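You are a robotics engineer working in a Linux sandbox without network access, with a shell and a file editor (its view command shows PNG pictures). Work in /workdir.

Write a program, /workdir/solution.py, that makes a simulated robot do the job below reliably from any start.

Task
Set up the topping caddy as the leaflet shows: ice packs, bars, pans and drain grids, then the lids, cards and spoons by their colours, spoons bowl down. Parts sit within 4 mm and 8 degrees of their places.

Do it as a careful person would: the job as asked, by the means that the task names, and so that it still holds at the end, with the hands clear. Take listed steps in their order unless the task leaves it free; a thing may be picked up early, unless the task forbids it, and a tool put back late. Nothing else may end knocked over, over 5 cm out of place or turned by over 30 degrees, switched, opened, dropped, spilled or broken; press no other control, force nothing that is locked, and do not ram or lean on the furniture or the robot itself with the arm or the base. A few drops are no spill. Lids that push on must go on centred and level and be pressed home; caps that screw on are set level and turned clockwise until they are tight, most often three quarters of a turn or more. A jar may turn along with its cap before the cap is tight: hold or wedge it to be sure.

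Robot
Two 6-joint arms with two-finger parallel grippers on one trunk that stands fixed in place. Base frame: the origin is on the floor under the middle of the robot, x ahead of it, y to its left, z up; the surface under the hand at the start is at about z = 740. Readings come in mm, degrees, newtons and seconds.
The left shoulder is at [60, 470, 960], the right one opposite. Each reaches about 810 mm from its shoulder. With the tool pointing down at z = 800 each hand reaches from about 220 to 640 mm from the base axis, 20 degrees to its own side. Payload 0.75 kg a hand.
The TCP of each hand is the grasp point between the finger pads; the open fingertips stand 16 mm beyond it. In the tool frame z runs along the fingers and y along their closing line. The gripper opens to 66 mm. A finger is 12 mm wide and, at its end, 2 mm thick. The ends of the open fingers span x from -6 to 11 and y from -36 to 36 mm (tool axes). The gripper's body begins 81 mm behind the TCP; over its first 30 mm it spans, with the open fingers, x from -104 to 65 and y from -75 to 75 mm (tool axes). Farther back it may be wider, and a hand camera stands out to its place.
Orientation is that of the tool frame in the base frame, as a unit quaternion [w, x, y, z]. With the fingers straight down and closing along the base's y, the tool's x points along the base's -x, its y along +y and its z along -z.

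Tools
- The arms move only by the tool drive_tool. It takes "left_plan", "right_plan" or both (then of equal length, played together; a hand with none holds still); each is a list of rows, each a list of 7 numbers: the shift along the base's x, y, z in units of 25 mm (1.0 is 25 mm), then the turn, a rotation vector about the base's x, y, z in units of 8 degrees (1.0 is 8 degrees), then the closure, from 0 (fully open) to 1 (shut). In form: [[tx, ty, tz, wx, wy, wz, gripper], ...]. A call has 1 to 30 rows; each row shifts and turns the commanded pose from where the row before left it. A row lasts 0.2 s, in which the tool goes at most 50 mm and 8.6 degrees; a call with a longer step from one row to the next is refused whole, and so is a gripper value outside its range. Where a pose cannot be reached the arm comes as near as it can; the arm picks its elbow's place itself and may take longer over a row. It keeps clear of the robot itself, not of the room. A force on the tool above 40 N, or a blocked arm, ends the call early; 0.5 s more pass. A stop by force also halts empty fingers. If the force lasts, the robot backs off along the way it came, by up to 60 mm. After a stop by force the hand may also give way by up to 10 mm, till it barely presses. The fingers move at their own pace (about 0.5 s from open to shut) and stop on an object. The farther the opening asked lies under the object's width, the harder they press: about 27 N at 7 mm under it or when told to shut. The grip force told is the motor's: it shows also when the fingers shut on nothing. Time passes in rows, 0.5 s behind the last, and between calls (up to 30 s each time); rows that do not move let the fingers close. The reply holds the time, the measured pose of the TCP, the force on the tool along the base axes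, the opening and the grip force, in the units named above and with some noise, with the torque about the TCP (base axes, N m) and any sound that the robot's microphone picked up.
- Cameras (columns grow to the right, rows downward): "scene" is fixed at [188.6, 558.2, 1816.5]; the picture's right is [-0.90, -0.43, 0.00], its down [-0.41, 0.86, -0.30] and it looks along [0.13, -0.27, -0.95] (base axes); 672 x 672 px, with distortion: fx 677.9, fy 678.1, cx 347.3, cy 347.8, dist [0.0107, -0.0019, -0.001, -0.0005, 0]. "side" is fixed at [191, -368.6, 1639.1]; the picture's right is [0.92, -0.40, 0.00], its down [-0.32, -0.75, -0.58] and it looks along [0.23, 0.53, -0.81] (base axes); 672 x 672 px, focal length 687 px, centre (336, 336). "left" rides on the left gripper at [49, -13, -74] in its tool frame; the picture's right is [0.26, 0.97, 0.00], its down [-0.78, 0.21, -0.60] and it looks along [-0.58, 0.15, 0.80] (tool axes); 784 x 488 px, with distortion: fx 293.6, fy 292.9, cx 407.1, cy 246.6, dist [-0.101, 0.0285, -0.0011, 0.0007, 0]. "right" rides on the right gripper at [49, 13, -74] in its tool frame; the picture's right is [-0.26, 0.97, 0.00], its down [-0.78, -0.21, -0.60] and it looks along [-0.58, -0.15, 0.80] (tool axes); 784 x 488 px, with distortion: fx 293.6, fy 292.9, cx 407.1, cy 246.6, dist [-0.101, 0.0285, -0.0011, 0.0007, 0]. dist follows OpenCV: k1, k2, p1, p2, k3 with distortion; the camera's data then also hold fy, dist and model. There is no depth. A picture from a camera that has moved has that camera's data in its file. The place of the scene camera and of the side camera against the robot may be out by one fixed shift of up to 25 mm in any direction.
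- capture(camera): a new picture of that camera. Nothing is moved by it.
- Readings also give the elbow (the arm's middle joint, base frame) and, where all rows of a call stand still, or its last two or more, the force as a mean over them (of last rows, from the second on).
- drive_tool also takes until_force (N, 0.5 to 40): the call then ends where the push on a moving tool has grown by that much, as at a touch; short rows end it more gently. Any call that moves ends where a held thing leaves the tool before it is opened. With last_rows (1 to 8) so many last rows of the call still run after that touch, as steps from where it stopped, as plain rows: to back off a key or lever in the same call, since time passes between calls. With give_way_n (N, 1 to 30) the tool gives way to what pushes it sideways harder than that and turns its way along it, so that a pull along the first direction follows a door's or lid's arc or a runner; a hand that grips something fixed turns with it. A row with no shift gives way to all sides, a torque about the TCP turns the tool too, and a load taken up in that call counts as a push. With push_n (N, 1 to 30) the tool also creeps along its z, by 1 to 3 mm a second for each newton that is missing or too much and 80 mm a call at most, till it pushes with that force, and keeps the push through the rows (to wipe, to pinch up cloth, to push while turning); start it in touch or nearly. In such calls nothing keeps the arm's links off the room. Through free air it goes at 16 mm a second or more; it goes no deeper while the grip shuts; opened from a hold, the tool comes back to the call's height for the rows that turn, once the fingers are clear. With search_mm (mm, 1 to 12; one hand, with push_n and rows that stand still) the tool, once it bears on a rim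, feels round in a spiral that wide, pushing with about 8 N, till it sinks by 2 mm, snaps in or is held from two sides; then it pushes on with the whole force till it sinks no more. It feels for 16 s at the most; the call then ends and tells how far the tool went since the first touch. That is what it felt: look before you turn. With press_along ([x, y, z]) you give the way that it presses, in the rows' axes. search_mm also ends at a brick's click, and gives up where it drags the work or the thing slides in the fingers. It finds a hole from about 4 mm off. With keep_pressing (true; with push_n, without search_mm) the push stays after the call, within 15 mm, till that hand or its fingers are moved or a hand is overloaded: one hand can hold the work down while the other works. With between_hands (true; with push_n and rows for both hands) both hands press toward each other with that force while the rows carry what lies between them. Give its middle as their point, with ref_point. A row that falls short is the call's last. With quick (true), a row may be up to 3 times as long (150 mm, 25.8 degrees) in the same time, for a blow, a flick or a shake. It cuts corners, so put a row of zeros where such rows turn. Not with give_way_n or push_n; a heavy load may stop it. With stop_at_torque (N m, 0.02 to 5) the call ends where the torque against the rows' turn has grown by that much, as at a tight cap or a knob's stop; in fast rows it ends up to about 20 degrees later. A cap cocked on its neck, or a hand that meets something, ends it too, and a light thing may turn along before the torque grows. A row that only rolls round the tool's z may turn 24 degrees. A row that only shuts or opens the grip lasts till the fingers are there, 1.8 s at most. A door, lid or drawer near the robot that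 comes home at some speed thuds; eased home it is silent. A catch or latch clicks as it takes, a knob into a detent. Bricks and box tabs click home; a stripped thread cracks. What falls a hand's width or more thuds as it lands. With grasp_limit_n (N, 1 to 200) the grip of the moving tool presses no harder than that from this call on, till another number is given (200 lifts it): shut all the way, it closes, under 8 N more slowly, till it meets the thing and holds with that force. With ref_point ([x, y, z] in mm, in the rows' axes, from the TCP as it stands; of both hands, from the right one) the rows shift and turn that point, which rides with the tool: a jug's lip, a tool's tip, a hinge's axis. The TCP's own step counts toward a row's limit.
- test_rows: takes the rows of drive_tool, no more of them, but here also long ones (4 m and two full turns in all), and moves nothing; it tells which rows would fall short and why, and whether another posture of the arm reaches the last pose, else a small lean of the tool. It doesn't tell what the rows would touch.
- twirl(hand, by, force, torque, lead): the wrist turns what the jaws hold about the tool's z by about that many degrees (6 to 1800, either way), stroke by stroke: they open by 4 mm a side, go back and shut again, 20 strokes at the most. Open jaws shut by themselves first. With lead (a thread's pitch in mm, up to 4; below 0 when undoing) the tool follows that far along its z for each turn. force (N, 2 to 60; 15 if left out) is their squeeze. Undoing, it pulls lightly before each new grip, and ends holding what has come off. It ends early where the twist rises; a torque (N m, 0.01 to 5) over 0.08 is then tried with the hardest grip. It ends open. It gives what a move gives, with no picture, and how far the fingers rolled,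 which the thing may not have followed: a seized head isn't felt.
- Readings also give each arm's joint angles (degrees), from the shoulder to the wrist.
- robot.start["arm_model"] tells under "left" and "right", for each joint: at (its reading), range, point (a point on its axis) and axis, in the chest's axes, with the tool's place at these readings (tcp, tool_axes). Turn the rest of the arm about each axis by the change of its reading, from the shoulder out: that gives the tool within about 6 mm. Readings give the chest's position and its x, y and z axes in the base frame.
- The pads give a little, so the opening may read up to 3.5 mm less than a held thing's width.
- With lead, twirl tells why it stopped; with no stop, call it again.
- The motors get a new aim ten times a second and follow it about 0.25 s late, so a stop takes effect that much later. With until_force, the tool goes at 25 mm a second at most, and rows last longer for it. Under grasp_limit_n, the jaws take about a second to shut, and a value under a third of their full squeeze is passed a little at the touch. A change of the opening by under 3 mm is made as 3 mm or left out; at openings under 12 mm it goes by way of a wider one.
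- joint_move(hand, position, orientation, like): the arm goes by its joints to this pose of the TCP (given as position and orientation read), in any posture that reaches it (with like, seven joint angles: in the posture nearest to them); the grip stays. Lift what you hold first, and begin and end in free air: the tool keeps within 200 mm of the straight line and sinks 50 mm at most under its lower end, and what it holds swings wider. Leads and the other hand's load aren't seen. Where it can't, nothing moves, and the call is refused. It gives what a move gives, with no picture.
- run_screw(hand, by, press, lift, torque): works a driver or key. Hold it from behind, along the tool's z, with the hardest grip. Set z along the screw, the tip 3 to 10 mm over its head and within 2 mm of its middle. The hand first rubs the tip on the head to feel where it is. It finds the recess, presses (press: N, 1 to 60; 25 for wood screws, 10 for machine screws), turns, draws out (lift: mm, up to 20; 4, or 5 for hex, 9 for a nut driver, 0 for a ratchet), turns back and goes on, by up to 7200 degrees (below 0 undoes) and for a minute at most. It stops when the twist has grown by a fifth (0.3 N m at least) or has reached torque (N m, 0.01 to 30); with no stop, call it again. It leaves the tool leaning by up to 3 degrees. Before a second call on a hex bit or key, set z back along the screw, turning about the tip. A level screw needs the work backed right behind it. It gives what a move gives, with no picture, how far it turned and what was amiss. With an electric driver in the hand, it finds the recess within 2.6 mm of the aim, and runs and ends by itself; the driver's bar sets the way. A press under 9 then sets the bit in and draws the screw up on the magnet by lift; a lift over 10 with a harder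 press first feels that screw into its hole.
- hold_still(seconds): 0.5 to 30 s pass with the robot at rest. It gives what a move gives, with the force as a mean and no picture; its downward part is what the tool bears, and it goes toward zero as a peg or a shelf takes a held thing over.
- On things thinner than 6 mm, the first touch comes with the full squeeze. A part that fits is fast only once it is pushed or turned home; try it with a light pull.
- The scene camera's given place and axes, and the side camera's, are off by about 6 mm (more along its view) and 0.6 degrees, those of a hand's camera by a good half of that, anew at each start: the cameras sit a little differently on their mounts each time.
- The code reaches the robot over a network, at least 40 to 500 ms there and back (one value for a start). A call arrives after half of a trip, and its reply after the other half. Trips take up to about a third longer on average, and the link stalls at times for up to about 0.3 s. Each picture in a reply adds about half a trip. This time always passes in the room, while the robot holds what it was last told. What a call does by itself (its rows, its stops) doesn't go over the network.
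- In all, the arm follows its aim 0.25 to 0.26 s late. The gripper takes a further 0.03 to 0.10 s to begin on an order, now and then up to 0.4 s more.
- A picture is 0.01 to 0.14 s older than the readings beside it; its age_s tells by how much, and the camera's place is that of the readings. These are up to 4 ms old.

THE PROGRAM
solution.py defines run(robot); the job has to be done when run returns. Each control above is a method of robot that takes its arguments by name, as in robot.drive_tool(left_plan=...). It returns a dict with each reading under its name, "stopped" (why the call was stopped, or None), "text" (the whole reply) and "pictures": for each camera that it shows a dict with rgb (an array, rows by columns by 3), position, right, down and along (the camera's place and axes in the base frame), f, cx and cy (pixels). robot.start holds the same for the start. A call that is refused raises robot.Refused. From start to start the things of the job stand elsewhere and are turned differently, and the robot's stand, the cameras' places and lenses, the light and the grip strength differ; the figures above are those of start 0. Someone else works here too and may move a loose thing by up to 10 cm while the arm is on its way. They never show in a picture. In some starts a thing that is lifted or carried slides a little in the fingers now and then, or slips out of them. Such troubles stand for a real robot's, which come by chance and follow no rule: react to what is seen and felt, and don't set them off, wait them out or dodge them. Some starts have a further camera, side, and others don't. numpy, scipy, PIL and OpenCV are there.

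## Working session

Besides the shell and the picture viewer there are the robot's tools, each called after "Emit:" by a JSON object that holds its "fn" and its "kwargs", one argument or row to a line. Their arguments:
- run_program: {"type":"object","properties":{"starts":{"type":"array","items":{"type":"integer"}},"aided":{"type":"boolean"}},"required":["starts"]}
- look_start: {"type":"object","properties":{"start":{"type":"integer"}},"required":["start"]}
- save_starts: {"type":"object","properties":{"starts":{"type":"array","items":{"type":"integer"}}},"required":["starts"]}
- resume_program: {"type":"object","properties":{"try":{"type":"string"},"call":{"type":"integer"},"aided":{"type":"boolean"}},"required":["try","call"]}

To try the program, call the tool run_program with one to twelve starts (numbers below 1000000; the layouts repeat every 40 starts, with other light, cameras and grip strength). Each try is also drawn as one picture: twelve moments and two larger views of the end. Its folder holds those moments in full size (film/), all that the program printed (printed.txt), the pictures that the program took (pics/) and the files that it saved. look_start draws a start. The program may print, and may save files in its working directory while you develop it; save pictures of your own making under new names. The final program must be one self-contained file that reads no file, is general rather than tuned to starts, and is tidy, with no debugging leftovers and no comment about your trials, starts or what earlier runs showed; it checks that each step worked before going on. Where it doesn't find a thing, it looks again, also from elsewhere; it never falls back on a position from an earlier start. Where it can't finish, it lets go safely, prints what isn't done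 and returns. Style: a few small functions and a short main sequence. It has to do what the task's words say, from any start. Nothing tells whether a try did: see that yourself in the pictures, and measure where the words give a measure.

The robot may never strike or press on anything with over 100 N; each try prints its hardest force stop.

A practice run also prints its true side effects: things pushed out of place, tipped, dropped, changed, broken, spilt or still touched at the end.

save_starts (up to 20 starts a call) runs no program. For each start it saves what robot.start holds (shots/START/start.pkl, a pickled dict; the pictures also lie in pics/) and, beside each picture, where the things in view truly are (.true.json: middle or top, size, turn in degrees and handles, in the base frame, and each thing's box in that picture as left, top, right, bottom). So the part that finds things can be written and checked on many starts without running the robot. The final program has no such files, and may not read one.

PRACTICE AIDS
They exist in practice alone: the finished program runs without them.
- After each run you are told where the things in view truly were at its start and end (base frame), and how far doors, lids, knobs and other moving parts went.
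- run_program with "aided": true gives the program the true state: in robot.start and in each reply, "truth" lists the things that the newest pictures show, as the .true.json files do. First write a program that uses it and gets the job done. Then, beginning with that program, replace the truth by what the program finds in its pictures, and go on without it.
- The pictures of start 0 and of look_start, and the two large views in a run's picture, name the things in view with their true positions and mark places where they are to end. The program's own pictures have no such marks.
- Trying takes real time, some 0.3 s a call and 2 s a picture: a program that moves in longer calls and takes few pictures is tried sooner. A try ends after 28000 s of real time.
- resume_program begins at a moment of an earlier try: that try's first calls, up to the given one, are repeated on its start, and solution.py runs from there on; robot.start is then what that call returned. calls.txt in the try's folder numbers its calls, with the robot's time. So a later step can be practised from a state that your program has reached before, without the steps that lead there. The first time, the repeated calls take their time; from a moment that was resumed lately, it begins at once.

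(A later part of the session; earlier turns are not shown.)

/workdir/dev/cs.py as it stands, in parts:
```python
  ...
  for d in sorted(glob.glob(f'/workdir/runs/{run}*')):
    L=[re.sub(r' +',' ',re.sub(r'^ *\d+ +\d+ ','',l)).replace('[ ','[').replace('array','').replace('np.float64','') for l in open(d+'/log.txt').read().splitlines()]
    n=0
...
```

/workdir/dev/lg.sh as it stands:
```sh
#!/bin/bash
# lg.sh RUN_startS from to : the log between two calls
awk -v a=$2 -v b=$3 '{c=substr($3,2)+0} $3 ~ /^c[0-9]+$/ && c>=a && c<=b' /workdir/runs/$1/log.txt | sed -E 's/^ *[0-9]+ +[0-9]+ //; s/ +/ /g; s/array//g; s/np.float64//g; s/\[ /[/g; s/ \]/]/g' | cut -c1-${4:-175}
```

```bash
cd /workdir; bash dev/lg.sh 032_start1017 352 400 190 | grep -v "^c[0-9]* plan"
```

```text
c353 L follow [405.8 -91.6 818.3] d 54 miss [2.6 1.8 -0.5] [0.2 -0.1 0.] q [-54 52 60 -24 37 50] gap 65.5 F [1 0 2]
c354 fit#304 drain grid pic [352, 354] sup 0.91 n 540 [0.1 -1.2 0.4 -0.1 0.1 0.1]
c354 fit#305 drain grid pic [352, 354] sup 0.91 n 542 [0.1 -1.2 0.4 -0.1 0.1 0.1]
c354 fit#306 drain grid pic [352, 354] sup 0.91 n 539 [0.1 -1.2 0.4 -0.1 0.1 0.1]
c354 fit#307 drain grid pic [354] sup 0.92 n 285 [-0.2 -0. 0.1 0. 0.1 0.1]
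c354 close_on 
c355 L settle [412.2 -110.4 790.4] d 34 miss [0.1 0.6 0.1] [0.3 -0.1 -0.1] q [-55 60 51 -22 39 47] gap 15.5 F [-5 7 2]
c356 L go_on 5 miss [0.5 -0.2 -0.4] [0.3 -0.1 -0.1] q [-55.2 61.2 48.6 -21.7 39.1 46.6] F [-6 7 2]
c357 L go_on 4 miss [-0.7 -1. 0.3] [0.2 -0.1 -0.2] q [-55.5 62. 47.4 -21.6 39.4 46.2] F [-5 7 0]
c358 L go_on 12 miss [-0.4 0.5 -0.5] [0.4 -0.1 -0.1] q [-55.7 64.9 43.5 -20.8 40.3 45.3] F [-5 8 1]
c359 L grip 0 gap 4.0 force 31.1 moved [-3.2 0.5 -1.6 -0.1 -0.1 -0.4]
c360 L creep [413.2 -124.2 806.6] d 30 miss [-1.6 0.6 -1.4] [0.6 0.1 -0.2] q [-56 62 43 -19 44 43] gap 4.0 F [4 -5 -2]
c361 fit#308 drain grid pic [361] sup 0.85 n 236 [-0.2 0. -0.8 0.2 -0.5 -0.1]
c361 fit#309 drain grid pic [361] sup 0.84 n 236 [0.2 -0. -1.3 0.2 -0.5 -0.1]
c361 -> ('PLAN', 'seat', 'left', (0.8), ([501.2, 150.3, 776.5, -0. , 0.3, 96.5]), 'hold', ([4.2, 0.1, 28.4, 171.9, -0.1, -52.8]))
c361 seat 
c362 L follow [502.4 154.8 862.9] d 298 miss [-0. -0.3 -0.5] [0.5 0.3 -0.1] q [-26 33 86 -40 49 82] gap 4.0 F [0 1 2]
c363 fit#310 drain grid pic [363] sup 0.90 n 236 [-0.5 0.2 -0.5 0.1 0.3 -0.1]
c363 fit#311 drain grid pic [363] sup 0.90 n 236 [-0.2 0.1 0.1 -0. 0.8 0.]
c363 fit#312 caddy pic [363] sup 0.90 n 147 [0.6 0.1 -0.2 0.1 -0.2 0.3]
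c363 lower 
c364 L settle [503.1 156.9 852.6] d 10 miss [0.1 1.1 -0.5] [0.2 -0. -0.3] q [-25 34 88 -43 47 85] gap 4.0 F [1 0 0]
c365 L go_on 6 miss [0.1 0. 1.1] [0.2 0.1 -0.3] q [-25.2 34.5 87.7 -43.2 46.3 85.6] F [1 0 1]
c366 L go_on 4 miss [0.7 0.5 1.9] [0.1 0. -0.3] q [-25.3 34.8 88. -43.6 45.8 86.1] F [1 -1 2]
c367 L go_on 5 miss [-0.3 -0.3 -0.6] [0.2 0.1 -0.3] q [-25.4 35.6 88.3 -44.3 45. 87.] F [0 1 1]
c368 L go_on 5 miss [-0.6 -0.6 0.8] [0.1 0. -0.4] q [-25.5 36. 88.6 -44.9 44.4 87.8] F [1 0 2]
c369 L go_on 12 miss [-0.1 -1. 0.3] [0.1 0. -0.4] q [-25.5 37.4 88.7 -46.1 43.3 89.4] F [0 0 1]
c370 L go_on 16 miss [1. -2.4 6.9] [-0.4 -0.1 -0.1] q [-25.5 38.6 89. -48. 42.1 91.2] F [-3 2 11]
c370 -> ('LOWER', 'drain grid', False, (5.6), 'true', (([0.5, 1.9, 56.5]), 'yaw', 0.0, 'tilt', 1))
c371 L creep [501. 152.2 866.3] d 56 miss [-0. -0.5 -0.] [0.1 0. -0.3] q [-26 33 87 -42 48 84] gap 4.0 F [0 0 -3]
c371 PRINT the drain grid did not go in
c371 -> ('PLAN', 'put down', 'left', (3.8), ([438.6, 265.4, 744. , 0. , 0. , 90.]), 'hold', ([4.8, 0.2, 28.4, 171.6, -0. , -54.]))
c371 put_down 
c372 L follow [438.4 270.2 799.4] d 150 miss [0.3 2.6 0.8] [0.5 0. -0.1] q [-13 28 112 -53 45 117] gap 4.0 F [2 0 1]
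c373 fit#313 drain grid pic [373] sup 0.91 n 235 [-0.4 0.1 -0.5 -0.1 0.2 -0.1]
c373 fit#314 drain grid pic [373] sup 0.92 n 236 [0.2 -0. -0.3 -0.2 -0.1 -0.]
c373 lower 
c374 L settle [435.6 268.3 785.9] d 15 miss [-0.8 -1.4 -0.5] [0.1 0.1 -0.2] q [-13 30 112 -55 43 120] gap 4.0 F [-4 1 0]
c375 L go_on 4 miss [0.5 -0.7 -0.7] [0.1 0.1 -0.2] q [-13.1 31.2 111.6 -55.2 43.2 120.2] F [-2 0 1]
c376 L go_on 3 miss [-0. -0.1 0.2] [0.1 0.1 -0.2] q [-12.9 31.5 111.5 -55.3 43.2 120.6] F [-3 1 2]
c377 L go_on 6 miss [-0.3 -0.3 -0.2] [0. 0.2 -0.2] q [-12.9 32.4 111.4 -56.1 42.8 121.7] F [-3 0 1]
c378 L go_on 3 miss [0.2 -0.7 1.6] [-0. -0. -0.3] q [-13. 32.6 111.4 -56.4 42.6 122.1] F [-4 1 4]
c378 -> ('LOWER', 'drain grid', np.True_, (0.1), 'true', None)
c378 let_go 
c379 L release [438.7 269.4 772.5] d 0 miss [1.1 0. -0.3] [0.2 -0.1 0.1] q [-13 33 111 -56 42 122] gap 16.0 F [-3 0 2]
c380 L creep [438.8 280.9 788.9] d 20 miss [0.5 -1.3 1.7] [0.1 -0.1 -0.2] q [-12 30 112 -54 45 120] gap 16.0 F [4 0 -4]
c381 L follow [438.9 300.9 817.6] d 34 miss [0.7 -1.9 1.2] [0.5 -0.2 -0.2] q [-9 25 112 -49 48 117] gap 65.9 F [4 -1 -3]
c381 -> ('PLAN', 'seat', 'left', (0.3), ([500.8, 149.7, 776.6, -0.2, 0.1, 96.8]), 'hold', ([-2.6, -0. , 30. , 180. , 0. , 0.]))
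c381 take 
c382 L follow [397.3 219.1 817.6] d 90 miss [-0.3 0.5 0.4] [-0.1 0.3 0.1] q [-56 35 100 47 69 -55] gap 65.9 F [0 -2 1]
c384 L follow [438.7 262.1 829.1] d 60 miss [0.8 -1. 0.4] [-0. 0.2 -0.1] q [-29 26 98 -1 55 62] gap 65.9 F [1 -1 1]
c385 fit#315 drain grid pic [383, 385] sup 0.93 n 545 [0.6 -1.3 -0.5 -0.2 0.1 -0.1]
c385 fit#316 drain grid pic [383, 385] sup 0.93 n 545 [0.6 -1.3 -0.5 -0.2 0.1 -0.1]
c385 fit#317 drain grid pic [383, 385] sup 0.93 n 545 [0.6 -1.3 -0.5 -0.2 0.1 -0.1]
c385 fit#318 drain grid pic [385] sup 0.94 n 288 [-0.1 -0. -0. 0. 0. 0.1]
c385 close_on 
c386 L settle [442.6 264.3 795.9] d 34 miss [0.1 -0.1 0.4] [0.2 0.3 -0.3] q [-28 30 99 -1 51 62] gap 15.8 F [0 -1 1]
c387 L go_on 6 miss [0. -0.1 0.5] [0.2 0.3 -0.4] q [-28.7 31.1 99.5 -0.8 49.7 62.2] F [1 -1 1]
c388 L go_on 5 miss [0.6 -0.5 -0.4] [0.2 0.3 -0.4] q [-28.8 31.7 99.6 -0.8 49. 62.1] F [0 -1 2]
c389 L go_on 12 miss [-0.8 -0. 0.2] [0.2 0.3 -0.4] q [-28.8 32.9 100.1 -0.9 47.2 62.1] F [2 0 2]
c390 L grip 0 gap 4.0 force 31.1 moved [0.1 -0.1 0.8 -0.2 -0.1 -0.5]
c391 L creep [439.2 262.7 802.9] d 30 miss [-0.7 -0.2 0.2] [0. -0. 0.] q [-29 29 100 -1 51 61] gap 4.0 F [-1 1 -3]
c392 fit#319 drain grid pic [392] sup 0.97 n 195 [-0.7 0.1 -0.8 -0.2 -0.5 -0.1]
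c392 fit#320 drain grid pic [392] sup 0.97 n 195 [-0.4 0.1 -1.1 -0.2 -0.5 -0.1]
c392 -> ('PLAN', 'seat', 'left', (0.1), ([500.8, 149.7, 776.6, -0.2, 0.1, 96.8]), 'hold', ([-2.1, 0.1, 29.4, -179.8, 0.1, -1.1]))
c392 seat 
c393 L follow [502.4 147.9 864.] d 145 miss [-1.5 1.2 -3.1] [0.4 0.4 -0.1] q [-36 46 57 0 79 47] gap 4.0 F [-6 4 0]
c394 fit#321 drain grid pic [394] sup 0.98 n 196 [-0.5 0.2 -0.8 -0. -0.4 -0.1]
c394 fit#322 drain grid pic [394] sup 0.98 n 195 [0.3 0. -0.3 0.2 0. 0.]
c394 fit#323 caddy pic [394] sup 0.92 n 271 [-0.8 -0. -0.2 -0. 0. -0.1]
c394 lower 
c395 L settle [503.9 150.9 854.] d 8 miss [0.8 0.1 1.9] [0.2 0.1 -0.2] q [-36 46 57 0 78 48] gap 4.0 F [1 0 1]
c396 L go_on 6 miss [-0.3 -1.1 0.1] [0.2 0.1 -0.2] q [-36.4 46.5 57.7 -0.3 76.6 47.4] F [1 0 1]
c397 L go_on 4 miss [0.7 -0.3 0.9] [0.2 0.1 -0.2] q [-36.4 46.8 57.8 -0.3 76.2 47.3] F [1 0 1]
c398 L go_on 5 miss [-2. 1.3 -3.2] [0.5 0.3 0.1] q [-36.5 47. 59.4 -0.1 74.8 46.9] F [2 -1 2]
c399 L go_on 5 miss [-1.5 0.8 0.] [0.5 0.3 0.1] q [-36.5 47.3 59.3 -0.1 74.6 46.9] F [-2 2 0]
c400 L go_on 12 miss [0.7 -0.2 0.9] [0.4 0.2 0.2] q [-36.5 48.6 59.1 -0.1 73.4 46.8] F [0 0 1]
```

```bash
cd /workdir; bash dev/lg.sh 032_start1013 878 946 190 | grep -v "^c[0-9]* plan" | grep -v "fit#.*caddy"
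```

```text
c878 L follow [606.3 61.2 945.5] d 263 miss [1.2 -0.1 6.5] [-0.1 -0.3 0.] q [-27 58 27 -38 69 -119] gap 4.8 F [8 -3 1]
c879 fit#815 red spoon pic [879] sup 0.00 n 0 [-0. 0. 0. 0. 0. 0.]
c879 fit#816 red spoon pic [879] sup 0.00 n 0 [-0. 0. 0. 0. 0. 0.]
c879 fit#817 red spoon pic [879] sup 0.50 n 24 [-2.6 1.3 -3.7 -0.3 -3.3 0.4]
c879 fit#818 red spoon pic [879] sup 0.48 n 21 [-2.6 1. -4.3 -0.2 2. 0.5]
c879 fit#819 red spoon pic [879] sup 0.26 n 23 [0.1 0.5 -0.3 -0.5 -0.1 0.4]
c879 fit#820 red spoon pic [879] sup 0.62 n 16 [-0.1 0.1 -2.5 0.3 1.3 0.2]
c879 fit#821 red spoon pic [879] sup 0.00 n 0 [-0. 0. 0. 0. 0. 0.]
c879 fit#822 red spoon pic [879] sup 0.00 n 0 [0. -0. -0. 0. 0. 0.]
c879 fit#823 red spoon pic [879] sup 0.00 n 0 [0. -0. 0. 0. 0. 0.]
c879 fit#824 red spoon pic [879] sup 0.04 n 69 [9. 1. -0.4 -0.4 1.3 0.5]
c879 fit#825 red spoon pic [879] sup 0.08 n 101 [7.3 1.7 -2. -0.9 1.5 0.6]
c879 lower 
c880 L settle [604.5 58.8 938.8] d 13 miss [0.2 0.3 -7.9] [0.3 0.4 -0.4] q [-27 58 31 -39 67 -117] gap 4.8 F [0 0 1]
c881 L go_on 8 miss [-0.5 0. 2.2] [0.2 0.3 -0.] q [-26.9 58.1 30.5 -39. 66.9 -117.1] F [2 -1 -2]
c882 L go_on 6 miss [1. -0.8 8.9] [0. -0.5 -0.3] q [-26.8 58.2 30.2 -39. 66.7 -116.4] F [7 -3 0]
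c883 L go_on 5 miss [1.4 -1.1 9.1] [-0.2 -0.8 -0.3] q [-26.8 57.8 32.3 -39.7 65.1 -115.] F [6 -2 1]
c884 L go_on 0 miss [-2.2 1.4 -9.3] [0.3 0.1 -0.3] q [-26.7 57.6 35.8 -40.4 63.4 -113.3] F [12 -5 0]
c885 L go_on 5 miss [-1.8 0.6 -1.6] [0.2 -0. -0.3] q [-26.8 57.8 35. -40.3 63.7 -113.6] F [-3 2 1]
c886 L go_on 12 miss [-0.3 -0.6 -3.5] [0.2 -0.1 -0.6] q [-26.7 59.5 34.4 -40.7 63. -112.5] F [-6 3 0]
c887 L go_on 12 miss [-0.2 1.1 -2.2] [0.3 -0.2 -0.5] q [-26.6 59.7 35.9 -41.2 61.7 -111.3] F [2 -1 2]
c888 L go_on 12 miss [-0.4 -0.1 3.9] [0. -0. -0.3] q [-26.6 60.3 36. -41.7 61.1 -110.9] F [0 0 7]
c889 L go_on 17 miss [2.8 -2.2 21.8] [-0.4 -1.3 -0.5] q [-26.6 60.5 35.7 -42. 60.2 -109.8] F [-9 5 21]
c889 -> ('LOWER', 'red spoon', False, (17.9), 'true', (([-75. , 0.8, -0.5]), 'yaw', 0.0, 'tilt', 0))
c890 L creep [611.1 61.2 961.3] d 78 miss [-0. 0.4 -1.1] [0.1 -0.2 -0.2] q [-27 60 22 -38 71 -119] gap 4.8 F [-1 2 -4]
c890 PRINT the red spoon did not go in
c890 -> ('PLAN', 'seat', 'left', (1.4), ([618.3, 53.7, 813.9, 74.3, -63.2, -61.9]), 'hold', ([-9.2, 51.9, 5. , 84.9, 35.1, 35.1]))
c890 seat 
c891 L follow [606.3 61.2 945.5] d 15 miss [-0. 0.1 0.8] [0.1 -0.2 -0.2] q [-27 58 29 -39 68 -118] gap 4.8 F [10 -4 0]
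c892 fit#827 red spoon pic [892] sup 0.00 n 0 [-0. 0. 0. 0. 0. 0.]
c892 fit#828 red spoon pic [892] sup 0.00 n 0 [-0. 0. 0. 0. 0. 0.]
c892 fit#829 red spoon pic [892] sup 0.50 n 24 [-2.6 1.2 -3.3 -0.5 -3.3 0.3]
c892 fit#830 red spoon pic [892] sup 0.48 n 21 [-2.5 0.8 -4. -0.2 1.7 0.4]
c892 fit#831 red spoon pic [892] sup 0.53 n 19 [-1.7 0.5 -3.4 0.1 1.1 0.2]
c892 fit#832 red spoon pic [892] sup 0.69 n 16 [0.1 -0.1 -2.3 0.2 1.5 0.2]
c892 fit#833 red spoon pic [892] sup 0.00 n 0 [-0. 0. 0. 0. 0. 0.]
c892 fit#834 red spoon pic [892] sup 0.00 n 0 [0. -0. -0. 0. 0. 0.]
c892 fit#835 red spoon pic [892] sup 0.13 n 39 [7.5 -0.3 2.5 -0.1 -3.9 -0.4]
c892 fit#836 red spoon pic [892] sup 0.05 n 64 [9.3 0.7 -0.1 -0.6 1.8 0.5]
c892 fit#837 red spoon pic [892] sup 0.07 n 102 [7. 1.6 -2. -1.2 1.8 0.7]
c892 lower 
c893 L settle [604.5 58.8 938.8] d 8 miss [1.1 0.1 -7.6] [0.5 0.6 -0.2] q [-27 59 29 -39 68 -118] gap 4.8 F [-5 2 1]
c894 L go_on 8 miss [-1.6 -0.2 -0.4] [0.4 0.5 -0.3] q [-27. 58.3 30.4 -38.9 67.2 -117.] F [-1 0 -2]
c895 L go_on 6 miss [0.3 1. 7.1] [0.2 -0.1 -0.3] q [-26.7 58.1 30.6 -39. 66.9 -116.3] F [1 0 -1]
c896 L go_on 5 miss [2.6 -0.5 10.1] [-0.5 -0.8 -0.1] q [-26.6 57.9 31.9 -39.9 65.2 -115.1] F [6 -4 1]
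c897 L go_on 0 miss [-2.1 0. -6.8] [-0.1 -0.1 -0.3] q [-26.8 57.4 35.9 -40.7 63.2 -113.1] F [11 -6 0]
c898 L go_on 5 miss [-2.2 -0.4 -2.2] [0. -0.1 -0.5] q [-26.8 57.8 35.2 -40.6 63.5 -113.2] F [-8 3 1]
c899 L go_on 12 miss [-1. -0.7 -0.3] [0.1 -0.3 -0.3] q [-26.8 58.5 35.6 -40.8 62.4 -112.5] F [-2 1 2]
c900 L go_on 12 miss [-0.3 -0.9 1.] [-0.1 -0.4 -0.7] q [-26.7 59.7 35.6 -41.6 61.8 -111.] F [-3 0 2]
c901 L go_on 12 miss [-1. -0.4 -2.3] [-0.2 -0.4 -0.6] q [-26.6 60.1 37.7 -42.6 59.8 -109.2] F [0 -1 2]
c902 L go_on 17 miss [-1. -1.6 5.1] [-0.3 -0.2 -0.3] q [-26.6 61.2 37.4 -43. 59.1 -108.9] F [-2 0 4]
c903 fit#839 red spoon pic [903] sup 0.00 n 0 [-0. 0. 0. 0. 0. 0.]
c903 fit#840 red spoon pic [903] sup 0.00 n 0 [-0. 0. 0. 0. 0. 0.]
c903 fit#841 red spoon pic [903] sup 0.62 n 16 [-1.9 -0.2 -1.2 0.8 5.5 2.3]
c903 fit#842 red spoon pic [903] sup 0.85 n 13 [0.3 -0.3 0. 0.8 6.2 1.4]
c903 fit#843 red spoon pic [903] sup 0.00 n 0 [-0. 0. 0. 0. 0. 0.]
c903 fit#844 red spoon pic [903] sup 0.00 n 0 [0. -0. -0. 0. 0. 0.]
c903 fit#845 red spoon pic [903] sup 0.03 n 35 [2.7 0.3 -0.5 0.2 -0.3 0.3]
c903 -> ('LOWER', 'red spoon', np.True_, (1.0), 'true', (([-75. , 0.8, -0.5]), 'yaw', 0.0, 'tilt', 1))
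c903 let_go 
c904 L release [609.2 60.4 866.4] d 0 miss [1.3 1.1 -3.4] [0.1 -0.6 -0.1] q [-27 61 38 -43 58 -108] gap 40.8 F [-1 1 0]
c905 L creep [606.7 74.3 880.5] d 22 miss [0.8 0.4 -6.2] [0.1 -0.2 -0.3] q [-25 58 43 -44 59 -106] gap 40.8 F [6 -3 -2]
c906 L follow [602.3 98.8 905.1] d 39 miss [-0.8 0.2 -6.8] [0.3 0.2 -0.3] q [-24 51 50 -45 59 -104] gap 65.8 F [3 -1 -1]
c906 inspect 
c909 L follow [552.8 45. 878.7] d 75 miss [0.3 -1.6 -1.] [-0.3 0.2 -0.3] q [-51 54 49 40 61 132] gap 65.8 F [2 -1 1]
c910 fit#848 red spoon pic [907, 910] sup 0.38 n 120 [-0.2 -0. 0.8 -2.1 0.7 1.3]
c910 fit#849 red spoon pic [907, 910] sup 0.94 n 147 [0.3 0.6 0.8 -1.4 6.4 -10.2]
c910 fit#850 red spoon pic [907, 910] sup 0.94 n 148 [0.3 0.6 0.8 -1.4 6.4 -10.2]
c910 SEEN red spoon [8.2 -0.2 -0.7 -1.4 6.4 -10.2] true (([-75. , 0.8, -0.5]), 'yaw', 0.0, 'tilt', 1)
c910 PRINT the red spoon does not sit right
c910 -> ('PLAN', 'seat', 'left', (9.7), ([618.6, 54.7, 814.6, 74.5, -63.4, -61.7]), 'hold', ([-8.2, 53.8, 5. , -52.4, 90.7, -90.7]))
c910 take 
c912 L follow [557.2 38.3 880.3] d 8 miss [1.4 0.7 -1.3] [0.3 0.3 0.1] q [-50 56 42 39 64 -65] gap 65.8 F [0 -1 1]
c914 L follow [605. 85.3 904.2] d 70 miss [2. 4.5 1.3] [0.7 -0.2 0.] q [-24 50 54 -49 52 73] gap 65.8 F [1 0 2]
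c915 fit#851 red spoon pic [913, 915] sup 0.93 n 162 [0.2 -0. 0. 0.1 -6.9 0.]
c915 fit#852 red spoon pic [913, 915] sup 0.93 n 163 [0.2 -0. 0. 0.1 -7.4 0.]
c915 fit#853 red spoon pic [913, 915] sup 0.93 n 163 [0.2 -0. 0. 0.1 -7.4 0.]
c915 fit#854 red spoon pic [915] sup 0.88 n 100 [0. 0. -0.1 0.1 0. -0.1]
c915 -> ('PLAN', 'seat', 'left', (12.7), ([618.6, 54.7, 814.6, 74.5, -63.4, -61.7]), 'hold', ([-8.9, 53. , 5. , -55.6, 87.3, -87.3]))
c915 take 
c916 L follow [557.1 38.1 880.2] d 76 miss [-2.2 -1.9 -1.5] [-0.2 0.2 -0.1] q [-51 56 44 39 63 -66] gap 65.8 F [1 -1 2]
c918 L follow [610.7 90.3 899.5] d 80 miss [-0.6 0.4 -0.8] [-0. 0.2 -0.3] q [-22 55 48 -58 60 83] gap 65.8 F [-2 0 2]
c919 fit#855 red spoon pic [917, 919] sup 0.96 n 164 [0.1 -0. 0.6 0.1 -4.8 0.]
c919 fit#856 red spoon pic [917, 919] sup 0.96 n 164 [0.1 -0.1 0.6 0.1 -3.6 0.]
c919 fit#857 red spoon pic [917, 919] sup 0.96 n 164 [0.1 -0.1 0.6 0.1 -3.6 0.]
c919 fit#858 red spoon pic [919] sup 0.89 n 105 [0. -0. -0. 0. 0. -0.]
c919 close_on 
c920 L settle [616.5 61.8 879.6] d 35 miss [-0.8 -0.5 -1.3] [0.4 0.2 0.] q [-24 69 23 -54 68 74] gap 16.0 F [3 0 0]
c921 L go_on 4 miss [-2. 0.5 -0.1] [0.3 -0.1 0.1] q [-23.9 69.4 23.8 -54.3 67.5 74.5] F [0 0 1]
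c922 TEXT left hand out of reach, approached as far as the arm can: row 1 (row 1: joint 2 at its end (1 is at the shoulder); short by 4.0 mm and 0.0 degrees)
c922 L go_on 3 miss [-1.5 2.8 1.7] [0.2 0. 0.1] q [-23.9 69.5 23.6 -54.4 67.6 74.4] F [0 0 2]
c923 TEXT left hand out of reach, approached as far as the arm can: row 2 (row 2: joint 2 at its end (1 is at the shoulder); short by 5.0 mm and 0.0 degrees)
c923 L go_on 12 miss [-3.3 10.8 2.5] [0.5 0.2 -0.] q [-24.1 70.3 23.1 -54.1 67.5 74.3] F [-6 3 2]
c924 L go_on 0 miss [-2.3 0.1 19.2] [-0.8 -1.3 -0.] q [-24.9 71.2 18.9 -54. 67.7 72.5] F [-1 1 0]
c925 TEXT left hand out of reach, approached as far as the arm can: row 1 (row 1: joint 2 at its end (1 is at the shoulder); short by 5.0 mm and 0.0 degrees)
c925 L go_on 0 miss [-2.3 0.1 19.3] [-0.8 -1.3 -0.] q [-24.9 71.2 18.9 -54. 67.7 72.5] F [-1 1 0]
c925 PRINT the left arm did not get through: out of reach
c925 -> ('PLAN', 'seat', 'left', (14.3), ([618.6, 54.7, 814.6, 74.5, -63.4, -61.7]), 'hold', ([0. , 53. , 13.9, 113.4, -113.4, 25.1]))
c925 take 
c926 L follow [593.8 88.3 888.5] d 47 miss [1.5 3.4 -15.2] [0.1 0.8 0.7] q [-29 50 52 -24 53 58] gap 65.8 F [1 0 2]
c928 L follow [560.2 28.6 892.3] d 74 miss [-0.3 1.7 -8.3] [-0.7 0.8 0.6] q [-55 57 51 66 61 -84] gap 65.8 F [0 0 1]
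c929 fit#859 red spoon pic [927, 929] sup 0.96 n 154 [-0. 0.1 -1.1 -0.1 8.1 0.1]
c929 fit#860 red spoon pic [927, 929] sup 0.93 n 153 [0.1 0.1 -0.8 0.3 -4.1 0.]
c929 fit#861 red spoon pic [927, 929] sup 0.93 n 153 [0.1 0.1 -0.8 0.4 -4.1 0.]
c929 fit#862 red spoon pic [929] sup 1.00 n 72 [0. -0. -0.1 -0. -0. 0.]
c929 -> ('PLAN', 'seat', 'left', (12.5), ([618.6, 54.7, 814.6, 74.5, -63.4, -61.7]), 'hold', ([-8.2, 53.8, 5. , -52.4, 90.7, -90.7]))
c929 take 
c930 L follow [557.7 38.1 880.3] d 9 miss [0.5 -0.2 -3.9] [-0.3 -0. 0.2] q [-50 56 43 39 63 -67] gap 65.8 F [3 -4 -1]
c932 L follow [608.9 86.2 904.] d 75 miss [0.2 1.6 -2.4] [0.2 0.5 0.1] q [-24 53 48 -50 57 74] gap 65.8 F [0 -1 2]
c933 fit#863 red spoon pic [931, 933] sup 0.97 n 164 [-0.1 -0.1 0.4 0.2 -6. -0.]
c933 fit#864 red spoon pic [931, 933] sup 0.97 n 164 [-0.1 -0.1 0.4 0.3 -6.6 -0.]
c933 fit#865 red spoon pic [931, 933] sup 0.97 n 164 [-0.1 -0.1 0.4 0.3 -6.6 -0.]
c933 fit#866 red spoon pic [933] sup 0.87 n 101 [0. -0.1 -0. 0.1 0. -0.1]
c933 -> ('PLAN', 'seat', None, inf, None, 'hold', None)
c933 nudge 
c934 L follow [608.6 50.6 893.3] d 38 miss [-1.1 0.7 -2.9] [0.1 0.1 0.] q [-37 50 52 -1 39 1] gap 0.0 F [-4 2 -1]
c935 L settle [606.5 47.9 878.7] d 12 miss [-0.1 0.2 -0.7] [-0.1 0.3 0.3] q [-37 51 52 -1 38 0] gap 0.0 F [0 0 2]
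c936 L go_on 6 miss [0.6 -0.1 0.8] [-0.1 0.2 0.4] q [-37. 51.4 52.4 -1.1 37.6 0.5] F [0 0 3]
c937 L go_on 4 miss [0.1 0.2 0.7] [-0.2 0.1 0.3] q [-36.9 51.4 53.2 -1.2 36.6 0.8] F [1 -1 2]
c938 L go_on 12 miss [-0.8 -0.9 1.] [-0.3 0.1 0.2] q [-37. 52.3 53.9 -1.4 35. 1.] F [0 -2 2]
c939 L go_on 25 miss [-12.4 -14.2 -1.7] [0.1 0.9 -1.2] q [-36.9 58.9 41.1 -3.2 42.1 3.] F [-19 10 5]
c940 L follow [620.7 35.6 905.7] d 50 miss [2.4 -0.8 -0.8] [-0.3 0.3 0.3] q [-37 58 34 -3 51 2] gap 66.0 F [4 -2 -2]
c941 fit#867 red spoon pic [941] sup 0.16 n 113 [1. -0. 1.5 2. 2.5 -3.3]
c941 fit#868 red spoon pic [941] sup 0.20 n 106 [0.4 -0.1 0.9 7. 3.9 0.3]
c941 fit#869 red spoon pic [941] sup 0.17 n 105 [0.5 -0.1 1.1 7. 1.4 -0.6]
c942 L follow [618.4 88. 888.5] d 57 miss [1. 1.8 -0.6] [-0.2 0. 0.1] q [-28 56 38 -22 60 55] gap 66.0 F [1 0 2]
c943 fit#870 red spoon pic [941, 943] sup 0.06 n 198 [0.1 -0.1 0.4 2.3 0. 0.7]
c943 fit#871 red spoon pic [941, 943] sup 0.21 n 195 [0.2 -0.2 0.6 7. 3.1 0.1]
c943 fit#872 red spoon pic [941, 943] sup 0.15 n 192 [0.3 -0.3 0.7 6.9 1.9 1.2]
c944 L follow [638.3 150.9 915.9] d 70 miss [-0.5 -0.2 1.2] [0.3 0.3 0.2] q [-18 58 32 -40 73 145] gap 66.0 F [8 -2 -1]
c945 fit#873 red spoon pic [941, 943, 945] sup 0.16 n 295 [0.3 -0.1 1.9 4.9 1.4 -0.7]
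c945 fit#874 red spoon pic [941, 943, 945] sup 0.12 n 289 [0. -0.2 0.8 6.9 -2.8 3.3]
c945 fit#875 red spoon pic [941, 943, 945] sup 0.12 n 293 [0.1 -0.1 0.9 6.2 1. 3.2]
c945 PRINT the red spoon is not where it was
c945 seek 
c946 L follow [637.1 150.1 940.] d 22 miss [0.2 0.5 -0.1] [0. 0.4 0.1] q [-18 59 25 -39 78 141] gap 66.0 F [-9 2 0]
c946 seek_about 
```

```bash
cd /workdir; python dev/cs.py grid 032_start1017 -v | cut -c1-150; bash dev/lg.sh 032_start1017 400 640 200 | grep -E "PLAN|LOWER|SEEN|DONE|FILL" | cut -c1-190 | head -50; grep -E "DONE" runs/032_start1017/log.txt | sed 's/array//; s/np.float64//g; s/  */ /g' | cut -c1-150 | head -12
```

```text
art1017 c370 drain  0 NO 5.6 l yaw  96 (0.4 -0.8 2) (-0.3 0.3 -1) (-0.5 0.7 1) Fz11 ([0.5, 1.9, 56.5]), 0.0, 1
art1017 c401 drain  1 ok 1.1 l yaw  97 (-0.4 -0.7 1) (1.5 1.8 -3) (1.0 1.4 0) Fz8 ([-0.8, -0.9, 54.5]), 0.0, 1
art1017 c450 drain  0 ok 1.7 l yaw -83 (0.4 1.0 5) (0.0 1.0 4) (-0.8 -0.0 2) Fz7 ([2. , 2.8, 55.5]), 0.0, 1
art1017 c478 drain  0 NO 4.9 r yaw -84 (2.7 0.3 -1) (0.2 -1.3 -3) (-0.4 -0.9 -0) Fz6 ([-75.2, 1. , 0.5]), 0.0, 0
art1017 c488 drain  1 NO 6.1 r yaw -84 (0.5 -0.7 -1) (-2.1 2.1 1) (-0.4 -1.0 -1) Fz7 ([-75.2, 1. , 0.5]), 0.0, 0
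art1017 c499 drain  2 NO 5.6 r yaw -84 (0.8 -0.3 -1) (-0.5 -2.9 -6) (-0.7 -2.1 -1) Fz11 ([-75.2, 1. , 0.5]), 0.0, 0
art1017 c510 drain  3 NO 5.5 r yaw -84 (1.1 0.4 1) (0.1 -1.3 -4) (0.2 -1.3 -2) Fz10 ([-75.2, 1. , 0.5]), 0.0, 0
art1017 c520 drain  4 NO 5.6 r yaw -84 (0.8 -0.6 -0) (-0.5 0.5 0) (0.6 -0.4 1) Fz6 ([-75.2, 1. , 0.5]), 0.0, 0
art1017 c530 drain  5 NO 5.0 r yaw -84 (0.3 -0.1 -1) (0.1 -1.0 -4) (0.3 -0.9 1) Fz8 ([-75.2, 1. , 0.5]), 0.0, 0
art1017 c540 drain  6 NO 34.9 r yaw -84 (-0.9 -0.4 -0) (-1.0 0.3 5) (-1.1 1.7 6) Fz9 ([-75.2, 1. , 0.5]), 0.0, 0
art1017 c550 drain  7 NO 6.6 r yaw -84 (0.0 0.2 1) (1.1 -1.5 -6) (-0.9 0.4 1) Fz7 ([-75.2, 1. , 0.5]), 0.0, 0
art1017 c558 drain  8 ok -1.7 r yaw -84 (-0.2 0.1 2) (-0.5 0.5 1) (0.1 -0.6 -0) Fz1 ([-75.2, 1. , 0.5]), 0.0, 0
art1017 c631 drain  9 NO 11.8 l yaw -84 (0.4 1.2 4) (1.0 0.6 9) (2.3 2.8 1) Fz16 ([-75.2, 1. , 0.5]), 0.0, 0
art1017 c687 drain  10 ok 1.6 l yaw  96 (-0.5 0.4 1) (2.7 1.5 -8) (1.5 0.0 -1) Fz4 ([-75.2, 1. , 0.5]), 0.0, 0
first 1 3 later 3 11
c401 -> ('LOWER', 'drain grid', np.True_, (1.1), 'true', (([-0.8, -0.9, 54.5]), 'yaw', 0.0, 'tilt', 1))
c407 SEEN drain grid [-0.1 1.1 0.7 0.1 0.2 0.1] true (([0.3, -0.1, 0.5]), 'yaw', 0.0, 'tilt', 0)
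c407 DONE drain grid [-0.1 1.1 0.7 0.1 0.2 0.1] true (([0.3, -0.1, 0.5]), 'yaw', 0.0, 'tilt', 0)
c407 FILL drain grid 0.0
c407 -> ('PLAN', 'put down', 'right', (4.7), ([378.6, -24.6, 740. , 0. , 0. , 0.]), 'hold', ([2.6, 0. , 30. , 0. , 180. , 0.]))
c419 -> ('PLAN', 'put down', 'right', (4.6), ([378.6, -24.6, 740. , 0. , 0. , 0.]), 'hold', ([1. , 0.1, 29.9, -0. , 179.6, 0.3]))
c426 -> ('LOWER', 'drain grid', np.True_, (0.4), 'true', (([-75.7, -0.1, 0.5]), 'yaw', 0.0, 'tilt', 0))
c429 -> ('PLAN', 'seat', 'left', (0.4), ([509.6, 74.6, 776.7, -0.1, 0. , -83.4]), 'hold', ([0.7, 0. , 30.3, 0. , 170. , 0.]))
c441 -> ('PLAN', 'seat', 'left', (0.1), ([509.6, 74.6, 776.7, -0.1, 0. , -83.4]), 'hold', ([1.3, -0.1, 29.6, 0.2, 170.6, -0.1]))
c450 -> ('LOWER', 'drain grid', np.True_, (1.7), 'true', (([2. , 2.8, 55.5]), 'yaw', 0.0, 'tilt', 1))
c456 SEEN drain grid [1.4 1.6 1. 0.1 0.2 -0.8] true (([0.8, 1. , 0.5]), 'yaw', 0.0, 'tilt', 0)
c456 DONE drain grid [1.4 1.6 1. 0.1 0.2 -0.8] true (([0.8, 1. , 0.5]), 'yaw', 0.0, 'tilt', 0)
c456 FILL drain grid 76.0
c456 -> ('PLAN', 'seat', 'right', (3.5), ([518.6, -0.2, 777. , 0. , 0. , -83.5]), 'hold', ([4.2, 0. , 29.5, 171.7, 0. , -54.1]))
c468 -> ('PLAN', 'seat', 'right', (1.1), ([518.6, -0.2, 777. , 0. , 0. , -83.5]), 'hold', ([4.2, -0.2, 28.5, -171.7, 0.3, 53.7]))
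c478 -> ('LOWER', 'drain grid', False, (4.9), 'true', (([-75.2, 1. , 0.5]), 'yaw', 0.0, 'tilt', 0))
c479 -> ('PLAN', 'seat', 'right', (1.1), ([517.9, -0.8, 777.1, 0. , -0. , -83.7]), 'hold', ([3.6, -0.1, 28.5, 171.8, 0. , -53.5]))
c488 -> ('LOWER', 'drain grid', False, (6.1), 'true', (([-75.2, 1. , 0.5]), 'yaw', 0.0, 'tilt', 0))
c489 -> ('PLAN', 'seat', 'right', (1.2), ([518.1, -0.7, 776.8, 0.1, -0. , -83.6]), 'hold', ([3.5, -0.1, 28.4, 171.8, 0.1, -53.6]))
c499 -> ('LOWER', 'drain grid', False, (5.6), 'true', (([-75.2, 1. , 0.5]), 'yaw', 0.0, 'tilt', 0))
c500 -> ('PLAN', 'seat', 'right', (1.2), ([518. , -0.8, 777.2, 0.2, -0.1, -83.8]), 'hold', ([3.5, -0.1, 28.4, -171.7, 0. , 53.6]))
c510 -> ('LOWER', 'drain grid', False, (5.5), 'true', (([-75.2, 1. , 0.5]), 'yaw', 0.0, 'tilt', 0))
c511 -> ('PLAN', 'seat', 'right', (1.2), ([517.9, -0.8, 777.1, 0.3, -0. , -83.7]), 'hold', ([3.4, -0.1, 28.4, -171.5, 0.1, 53.7]))
c520 -> ('LOWER', 'drain grid', False, (5.6), 'true', (([-75.2, 1. , 0.5]), 'yaw', 0.0, 'tilt', 0))
c521 -> ('PLAN', 'seat', 'right', (1.1), ([517.3, -1. , 777.8, -0.1, -0.2, -84.1]), 'hold', ([3.5, -0.1, 28.4, -171.7, 0.1, 53.7]))
c530 -> ('LOWER', 'drain grid', False, (5.0), 'true', (([-75.2, 1. , 0.5]), 'yaw', 0.0, 'tilt', 0))
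c531 -> ('PLAN', 'seat', 'right', (1.2), ([517.8, -0.6, 777.1, 0.2, -0.1, -83.7]), 'hold', ([3.4, -0.1, 28.3, 171.8, 0. , -53.6]))
c540 -> ('LOWER', 'drain grid', False, (34.9), 'true', (([-75.2, 1. , 0.5]), 'yaw', 0.0, 'tilt', 0))
c541 -> ('PLAN', 'seat', 'right', (1.2), ([518.1, -1. , 777.1, 0.1, -0.1, -83.7]), 'hold', ([3.4, -0.1, 28.3, -171.6, 0.1, 53.9]))
c550 -> ('LOWER', 'drain grid', False, (6.6), 'true', (([-75.2, 1. , 0.5]), 'yaw', 0.0, 'tilt', 0))
c551 -> ('PLAN', 'seat', 'right', (1.3), ([518.2, -1. , 776.8, -0.1, 0. , -83.6]), 'hold', ([3.6, -0.1, 28.2, 171.1, 0.1, -55.1]))
c558 -> ('LOWER', 'drain grid', np.True_, (-1.7), 'true', (([-75.2, 1. , 0.5]), 'yaw', 0.0, 'tilt', 0))
c561 -> ('PLAN', 'seat', 'right', (3.2), ([518.2, -1. , 776.8, -0.1, 0. , -83.6]), 'hold', ([4.2, 0. , 29.5, 171.7, 0. , -54.1]))
c587 -> ('PLAN', 'put down', 'right', (7.9), ([588.6, -164.6, 744. , 0. , 0. , -15.]), 'hold', ([-1.3, 0. , 30.2, 0. , 160. , 0.]))
c599 -> ('PLAN', 'put down', 'right', (6.1), ([378.6, -24.6, 740. , 0. , 0. , 0.]), 'hold', ([-1.6, 0.1, 29.2, -0.1, 159.3, -0.4]))
c606 -> ('LOWER', 'drain grid', np.True_, (0.9), 'true', (([-75.2, 1. , 0.5]), 'yaw', 0.0, 'tilt', 0))
c609 -> ('PLAN', 'seat', 'left', (3.6), ([518.2, -1. , 776.8, -0.1, 0. , -83.6]), 'hold', ([-2.3, 0. , 30.1, 0. , 155. , 0.]))
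c621 -> ('PLAN', 'seat', 'left', (0.7), ([518.2, -1. , 776.8, -0.1, 0. , -83.6]), 'hold', ([-2.2, 0. , 30.2, 0.1, 154.9, -0.6]))
c631 -> ('LOWER', 'drain grid', False, (11.8), 'true', (([-75.2, 1. , 0.5]), 'yaw', 0.0, 'tilt', 0))
c632 -> ('PLAN', 'seat', 'left', (1.0), ([518.8, -1.3, 776.8, -0.2, 0.1, -83.8]), 'hold', ([-2. , -0. , 30.2, 0.2, 155.4, -0.2]))
c636 -> ('PLAN', 'put down', 'left', (5.3), ([438.6, 275.4, 744. , 0. , 0. , -105.]), 'hold', ([3.5, -0. , 28. , -0.2, -165.5, 0.6]))
 161 247 c104 DONE blue ice pack [-1.2 0.8 0.5 0. 0.9 -0.5] true (([-0.6, -0.7, 0. ]), 'yaw', 0.0, 'tilt', 0)
 245 418 c189 DONE blue ice pack [ 1.8 2.9 0.6 -0.6 0.4 -0.7] true (([2.3, 2.6, 0. ]), 'yaw', 0.0, 'tilt', 0)
 301 531 c238 DONE bar [-0.1 0.1 0.7 -0.2 0.4 -0.2] true (([ 0.5, -0. , 0. ]), 'yaw', 0.0, 'tilt', 0)
 336 606 c269 DONE bar [ 0.3 -1.4 1.3 -0. -1.8 0.1] true (([0.1, 1.1, 0. ]), 'yaw', 0.0, 'tilt', 0)
 364 662 c296 DONE pan [ 0.2 0.9 -0.3 -0.2 -0.1 0. ] true (([ 0.3, -0.1, 0. ]), 'yaw', 0.0, 'tilt', 0)
 392 715 c323 DONE pan [ 1.8 0.5 0.2 0.1 -0.2 0.1] true (([ 1.7, -0.1, 0. ]), 'yaw', 0.0, 'tilt', 0)
 418 772 c350 DONE pan [ 0.8 0.7 -0.1 0.1 -0.1 -0.3] true (([1.3, 1. , 0. ]), 'yaw', 0.0, 'tilt', 0)
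 469 888 c407 DONE drain grid [-0.1 1.1 0.7 0.1 0.2 0.1] true (([ 0.3, -0.1, 0.5]), 'yaw', 0.0, 'tilt', 0)
 514 997 c456 DONE drain grid [ 1.4 1.6 1. 0.1 0.2 -0.8] true (([0.8, 1. , 0.5]), 'yaw', 0.0, 'tilt', 0)
 784 1547 c693 DONE drain grid [0.1 2. 0.8 0.1 0.1 0. ] true (([-75.2, 1. , 0.5]), 'yaw', 0.0, 'tilt', 0)
 810 1600 c719 DONE yellow lid [-0.2 -1.1 -0.1 -0.7 0.1 0.2] true (([ 0.1, -2. , 0.5]), 'yaw', 0.0, 'tilt', 0)
 835 1650 c744 DONE green lid [ 0.8 1. 1.2 -0.6 -0.2 -0.9] true (([0.8, 1. , 0.5]), 'yaw', 0.0, 'tilt', 0)
```

```bash
cd /workdir; wc -l src/*; cat src/i_job.py
```

```text
    72 src/a_geometry.py
   215 src/b_shapes.py
   402 src/c_vision.py
   306 src/d_arm.py
   165 src/e_table.py
   304 src/f_plan.py
   368 src/g_find.py
   297 src/h_hands.py
   133 src/i_job.py
  2262 total


# ---------------------------------------------------------------- the job

def is_filled(table, slot):
    """Whether a slot's thing sits in it, with a margin that shrinks after setbacks.

    A pan must sit truer, as its lid will follow it.
    """
    if slot.thing is None or slot.thing.place is None:
        return False
    error, points, slack = slot.error(table), corners(slot.shape.bounds), min(0.3 * slot.thing.setbacks, 2)
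    aside = np.linalg.norm((middle_of(slot.thing)[:3, 3] - carry(slot.place(table), points.mean(0)))[:2])
    high = carry(slot.thing.place, points)[:, 2].max() - carry(slot.place(table), points)[:, 2].max()
    if slot.shape is SPOON:
        return abs(error[0]) < 3.1 + slack and high < 5 and (abs(error[3:]) < (3.5 + 3 * slack, 45, 4.5 + slack)).all()
    return aside < min((1.9 if slot.shape is PAN else 3.1) + slack, 3.9) and abs(high) < 4 and np.linalg.norm(error[3:]) < 7.5


def choose_thing(table, slot, slots):
    """The like part, not yet used, that lies nearest to the caddy."""
    used = [other.thing for other in slots]
    spare = [thing for thing in table.of_kind(slot.shape, slot.colour) if thing not in used]
    return min(spare, key=lambda thing: np.inf if thing.place is None else
               np.linalg.norm(thing.place[:3, 3] - table.caddy.place[:3, 3]))


def is_too_far(table, arms, slot):
    """Whether the caddy had better be drawn nearer for a slot."""
    reach = cheapest(ways_to_seat(table, slot, grips(arms, slot.shape))).cost
    return len(table.draws) < 3 and reach >= (np.inf if slot.shape is not CARD else 8 if table.draws else 2.5)


def advance(table, arms, slot):
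    """Takes the next step toward filling a slot."""
    thing, holder = slot.thing, next((arm for arm in arms if arm.load), None)
    if holder:
        offer = plan(table, arms, slot, [Offer(0, holder, Grasp(invert(holder.load.place), holder.load.width))])
    elif thing.place is not None:
        offer = plan(table, arms, slot, ways_to_take(table, arms, thing))
    else:
        return seek(table, arms, thing)
    if holder and (np.isinf(offer.cost) or holder.load.catches == len(ASIDE)):
        return set_down(table, holder)
    if not holder and offer.cost > 6 and is_too_far(table, arms, slot):
        return draw_caddy_near(table, arms, slot)
    if np.isinf(offer.cost):
        return nudge(table, arms, thing)
    clear_way(table, arms, offer.arm)
    if not holder:
        is_sheathed = slot.shape is SPOON and offer.step == "seat" and abs(slot.error(table)).max() < 25
        take(table, thing, offer)
        if offer.arm.load:
            straighten(table, slot, offer) if is_sheathed else lift(table, offer.arm)
    elif offer.step == "seat":
        seat(table, slot, offer)
    elif offer.step == "hand over":
        hand_over(table, offer)
    else:
        put_down(table, offer)


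def check(table, arms, slot):
    """Measures how a slot's thing sits, with the hand that is nearest to it."""
    arm = min(arms, key=lambda arm: np.linalg.norm((arm.tool() - slot.place(table))[:3, 3]))
    clear_way(table, arms, arm)
    views, slot.checked = inspect(table, arm, slot.thing), True
    if slot.shape is GRID:    # it may have shifted its pan
        found = refit(table, slot.pan.thing, views)
        slot.pan.thing.place = found.place if found.support > SEEN else slot.pan.thing.place
    if not is_filled(table, slot):
        raise Trouble(f"the {slot.thing} does not sit right")


def fill(table, arms, slot):
    """Works at a slot until its thing has been seen to sit in it."""
    for _ in range(30):
        is_in = is_filled(table, slot)
        slot.done = is_in and slot.checked
        if slot.done:
            return
        try:
            (check if is_in else advance)(table, arms, slot)
        except Trouble as trouble:
            print(trouble)
            slot.thing.setbacks += 1
    raise DeadEnd(f"the {slot.thing} does not get into its place")


def review(table, arms, slots):
    """Looks once more at what is in the open and may have been knocked; tells whether all was well."""
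    in_open = [slot for slot in slots if slot.shape in (LID, CARD, SPOON)]
    setbacks = [slot.thing.setbacks for slot in in_open]
    for slot in in_open:
        slot.checked = False
        fill(table, arms, slot)
    return setbacks == [slot.thing.setbacks for slot in in_open]


def set_up(table, arms, slots):
    for arm in arms:
        park(table, arm)
        find_mount(arm)
    survey(table, arms)
    for slot in slots:
        if slot.shape is SPOON:
            push_caddy_back(table, arms)
        slot.thing = choose_thing(table, slot, slots)
        fill(table, arms, slot)
    for _ in range(3):
        if review(table, arms, slots):
            break


def finish(table, arms, slots):
    """Leaves the hands empty and clear, and says what is not done."""
    for arm, step in itertools.product(arms, (set_down, park)):
        try:
            if arm.load or step is park:
                step(table, arm)
        except Trouble as trouble:
            print(trouble)
    undone = [Thing(slot.shape, slot.colour) for slot in slots if not slot.done]
    print("not in place: " + ", ".join(map(str, undone)) if undone else "the caddy is set up")


def run(robot):
    table, arms, slots = Table(), [Arm(robot, "left"), Arm(robot, "right")], all_slots()
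    try:
        set_up(table, arms, slots)
    except (Trouble, DeadEnd) as trouble:
        print(trouble)
    finish(table, arms, slots)
```

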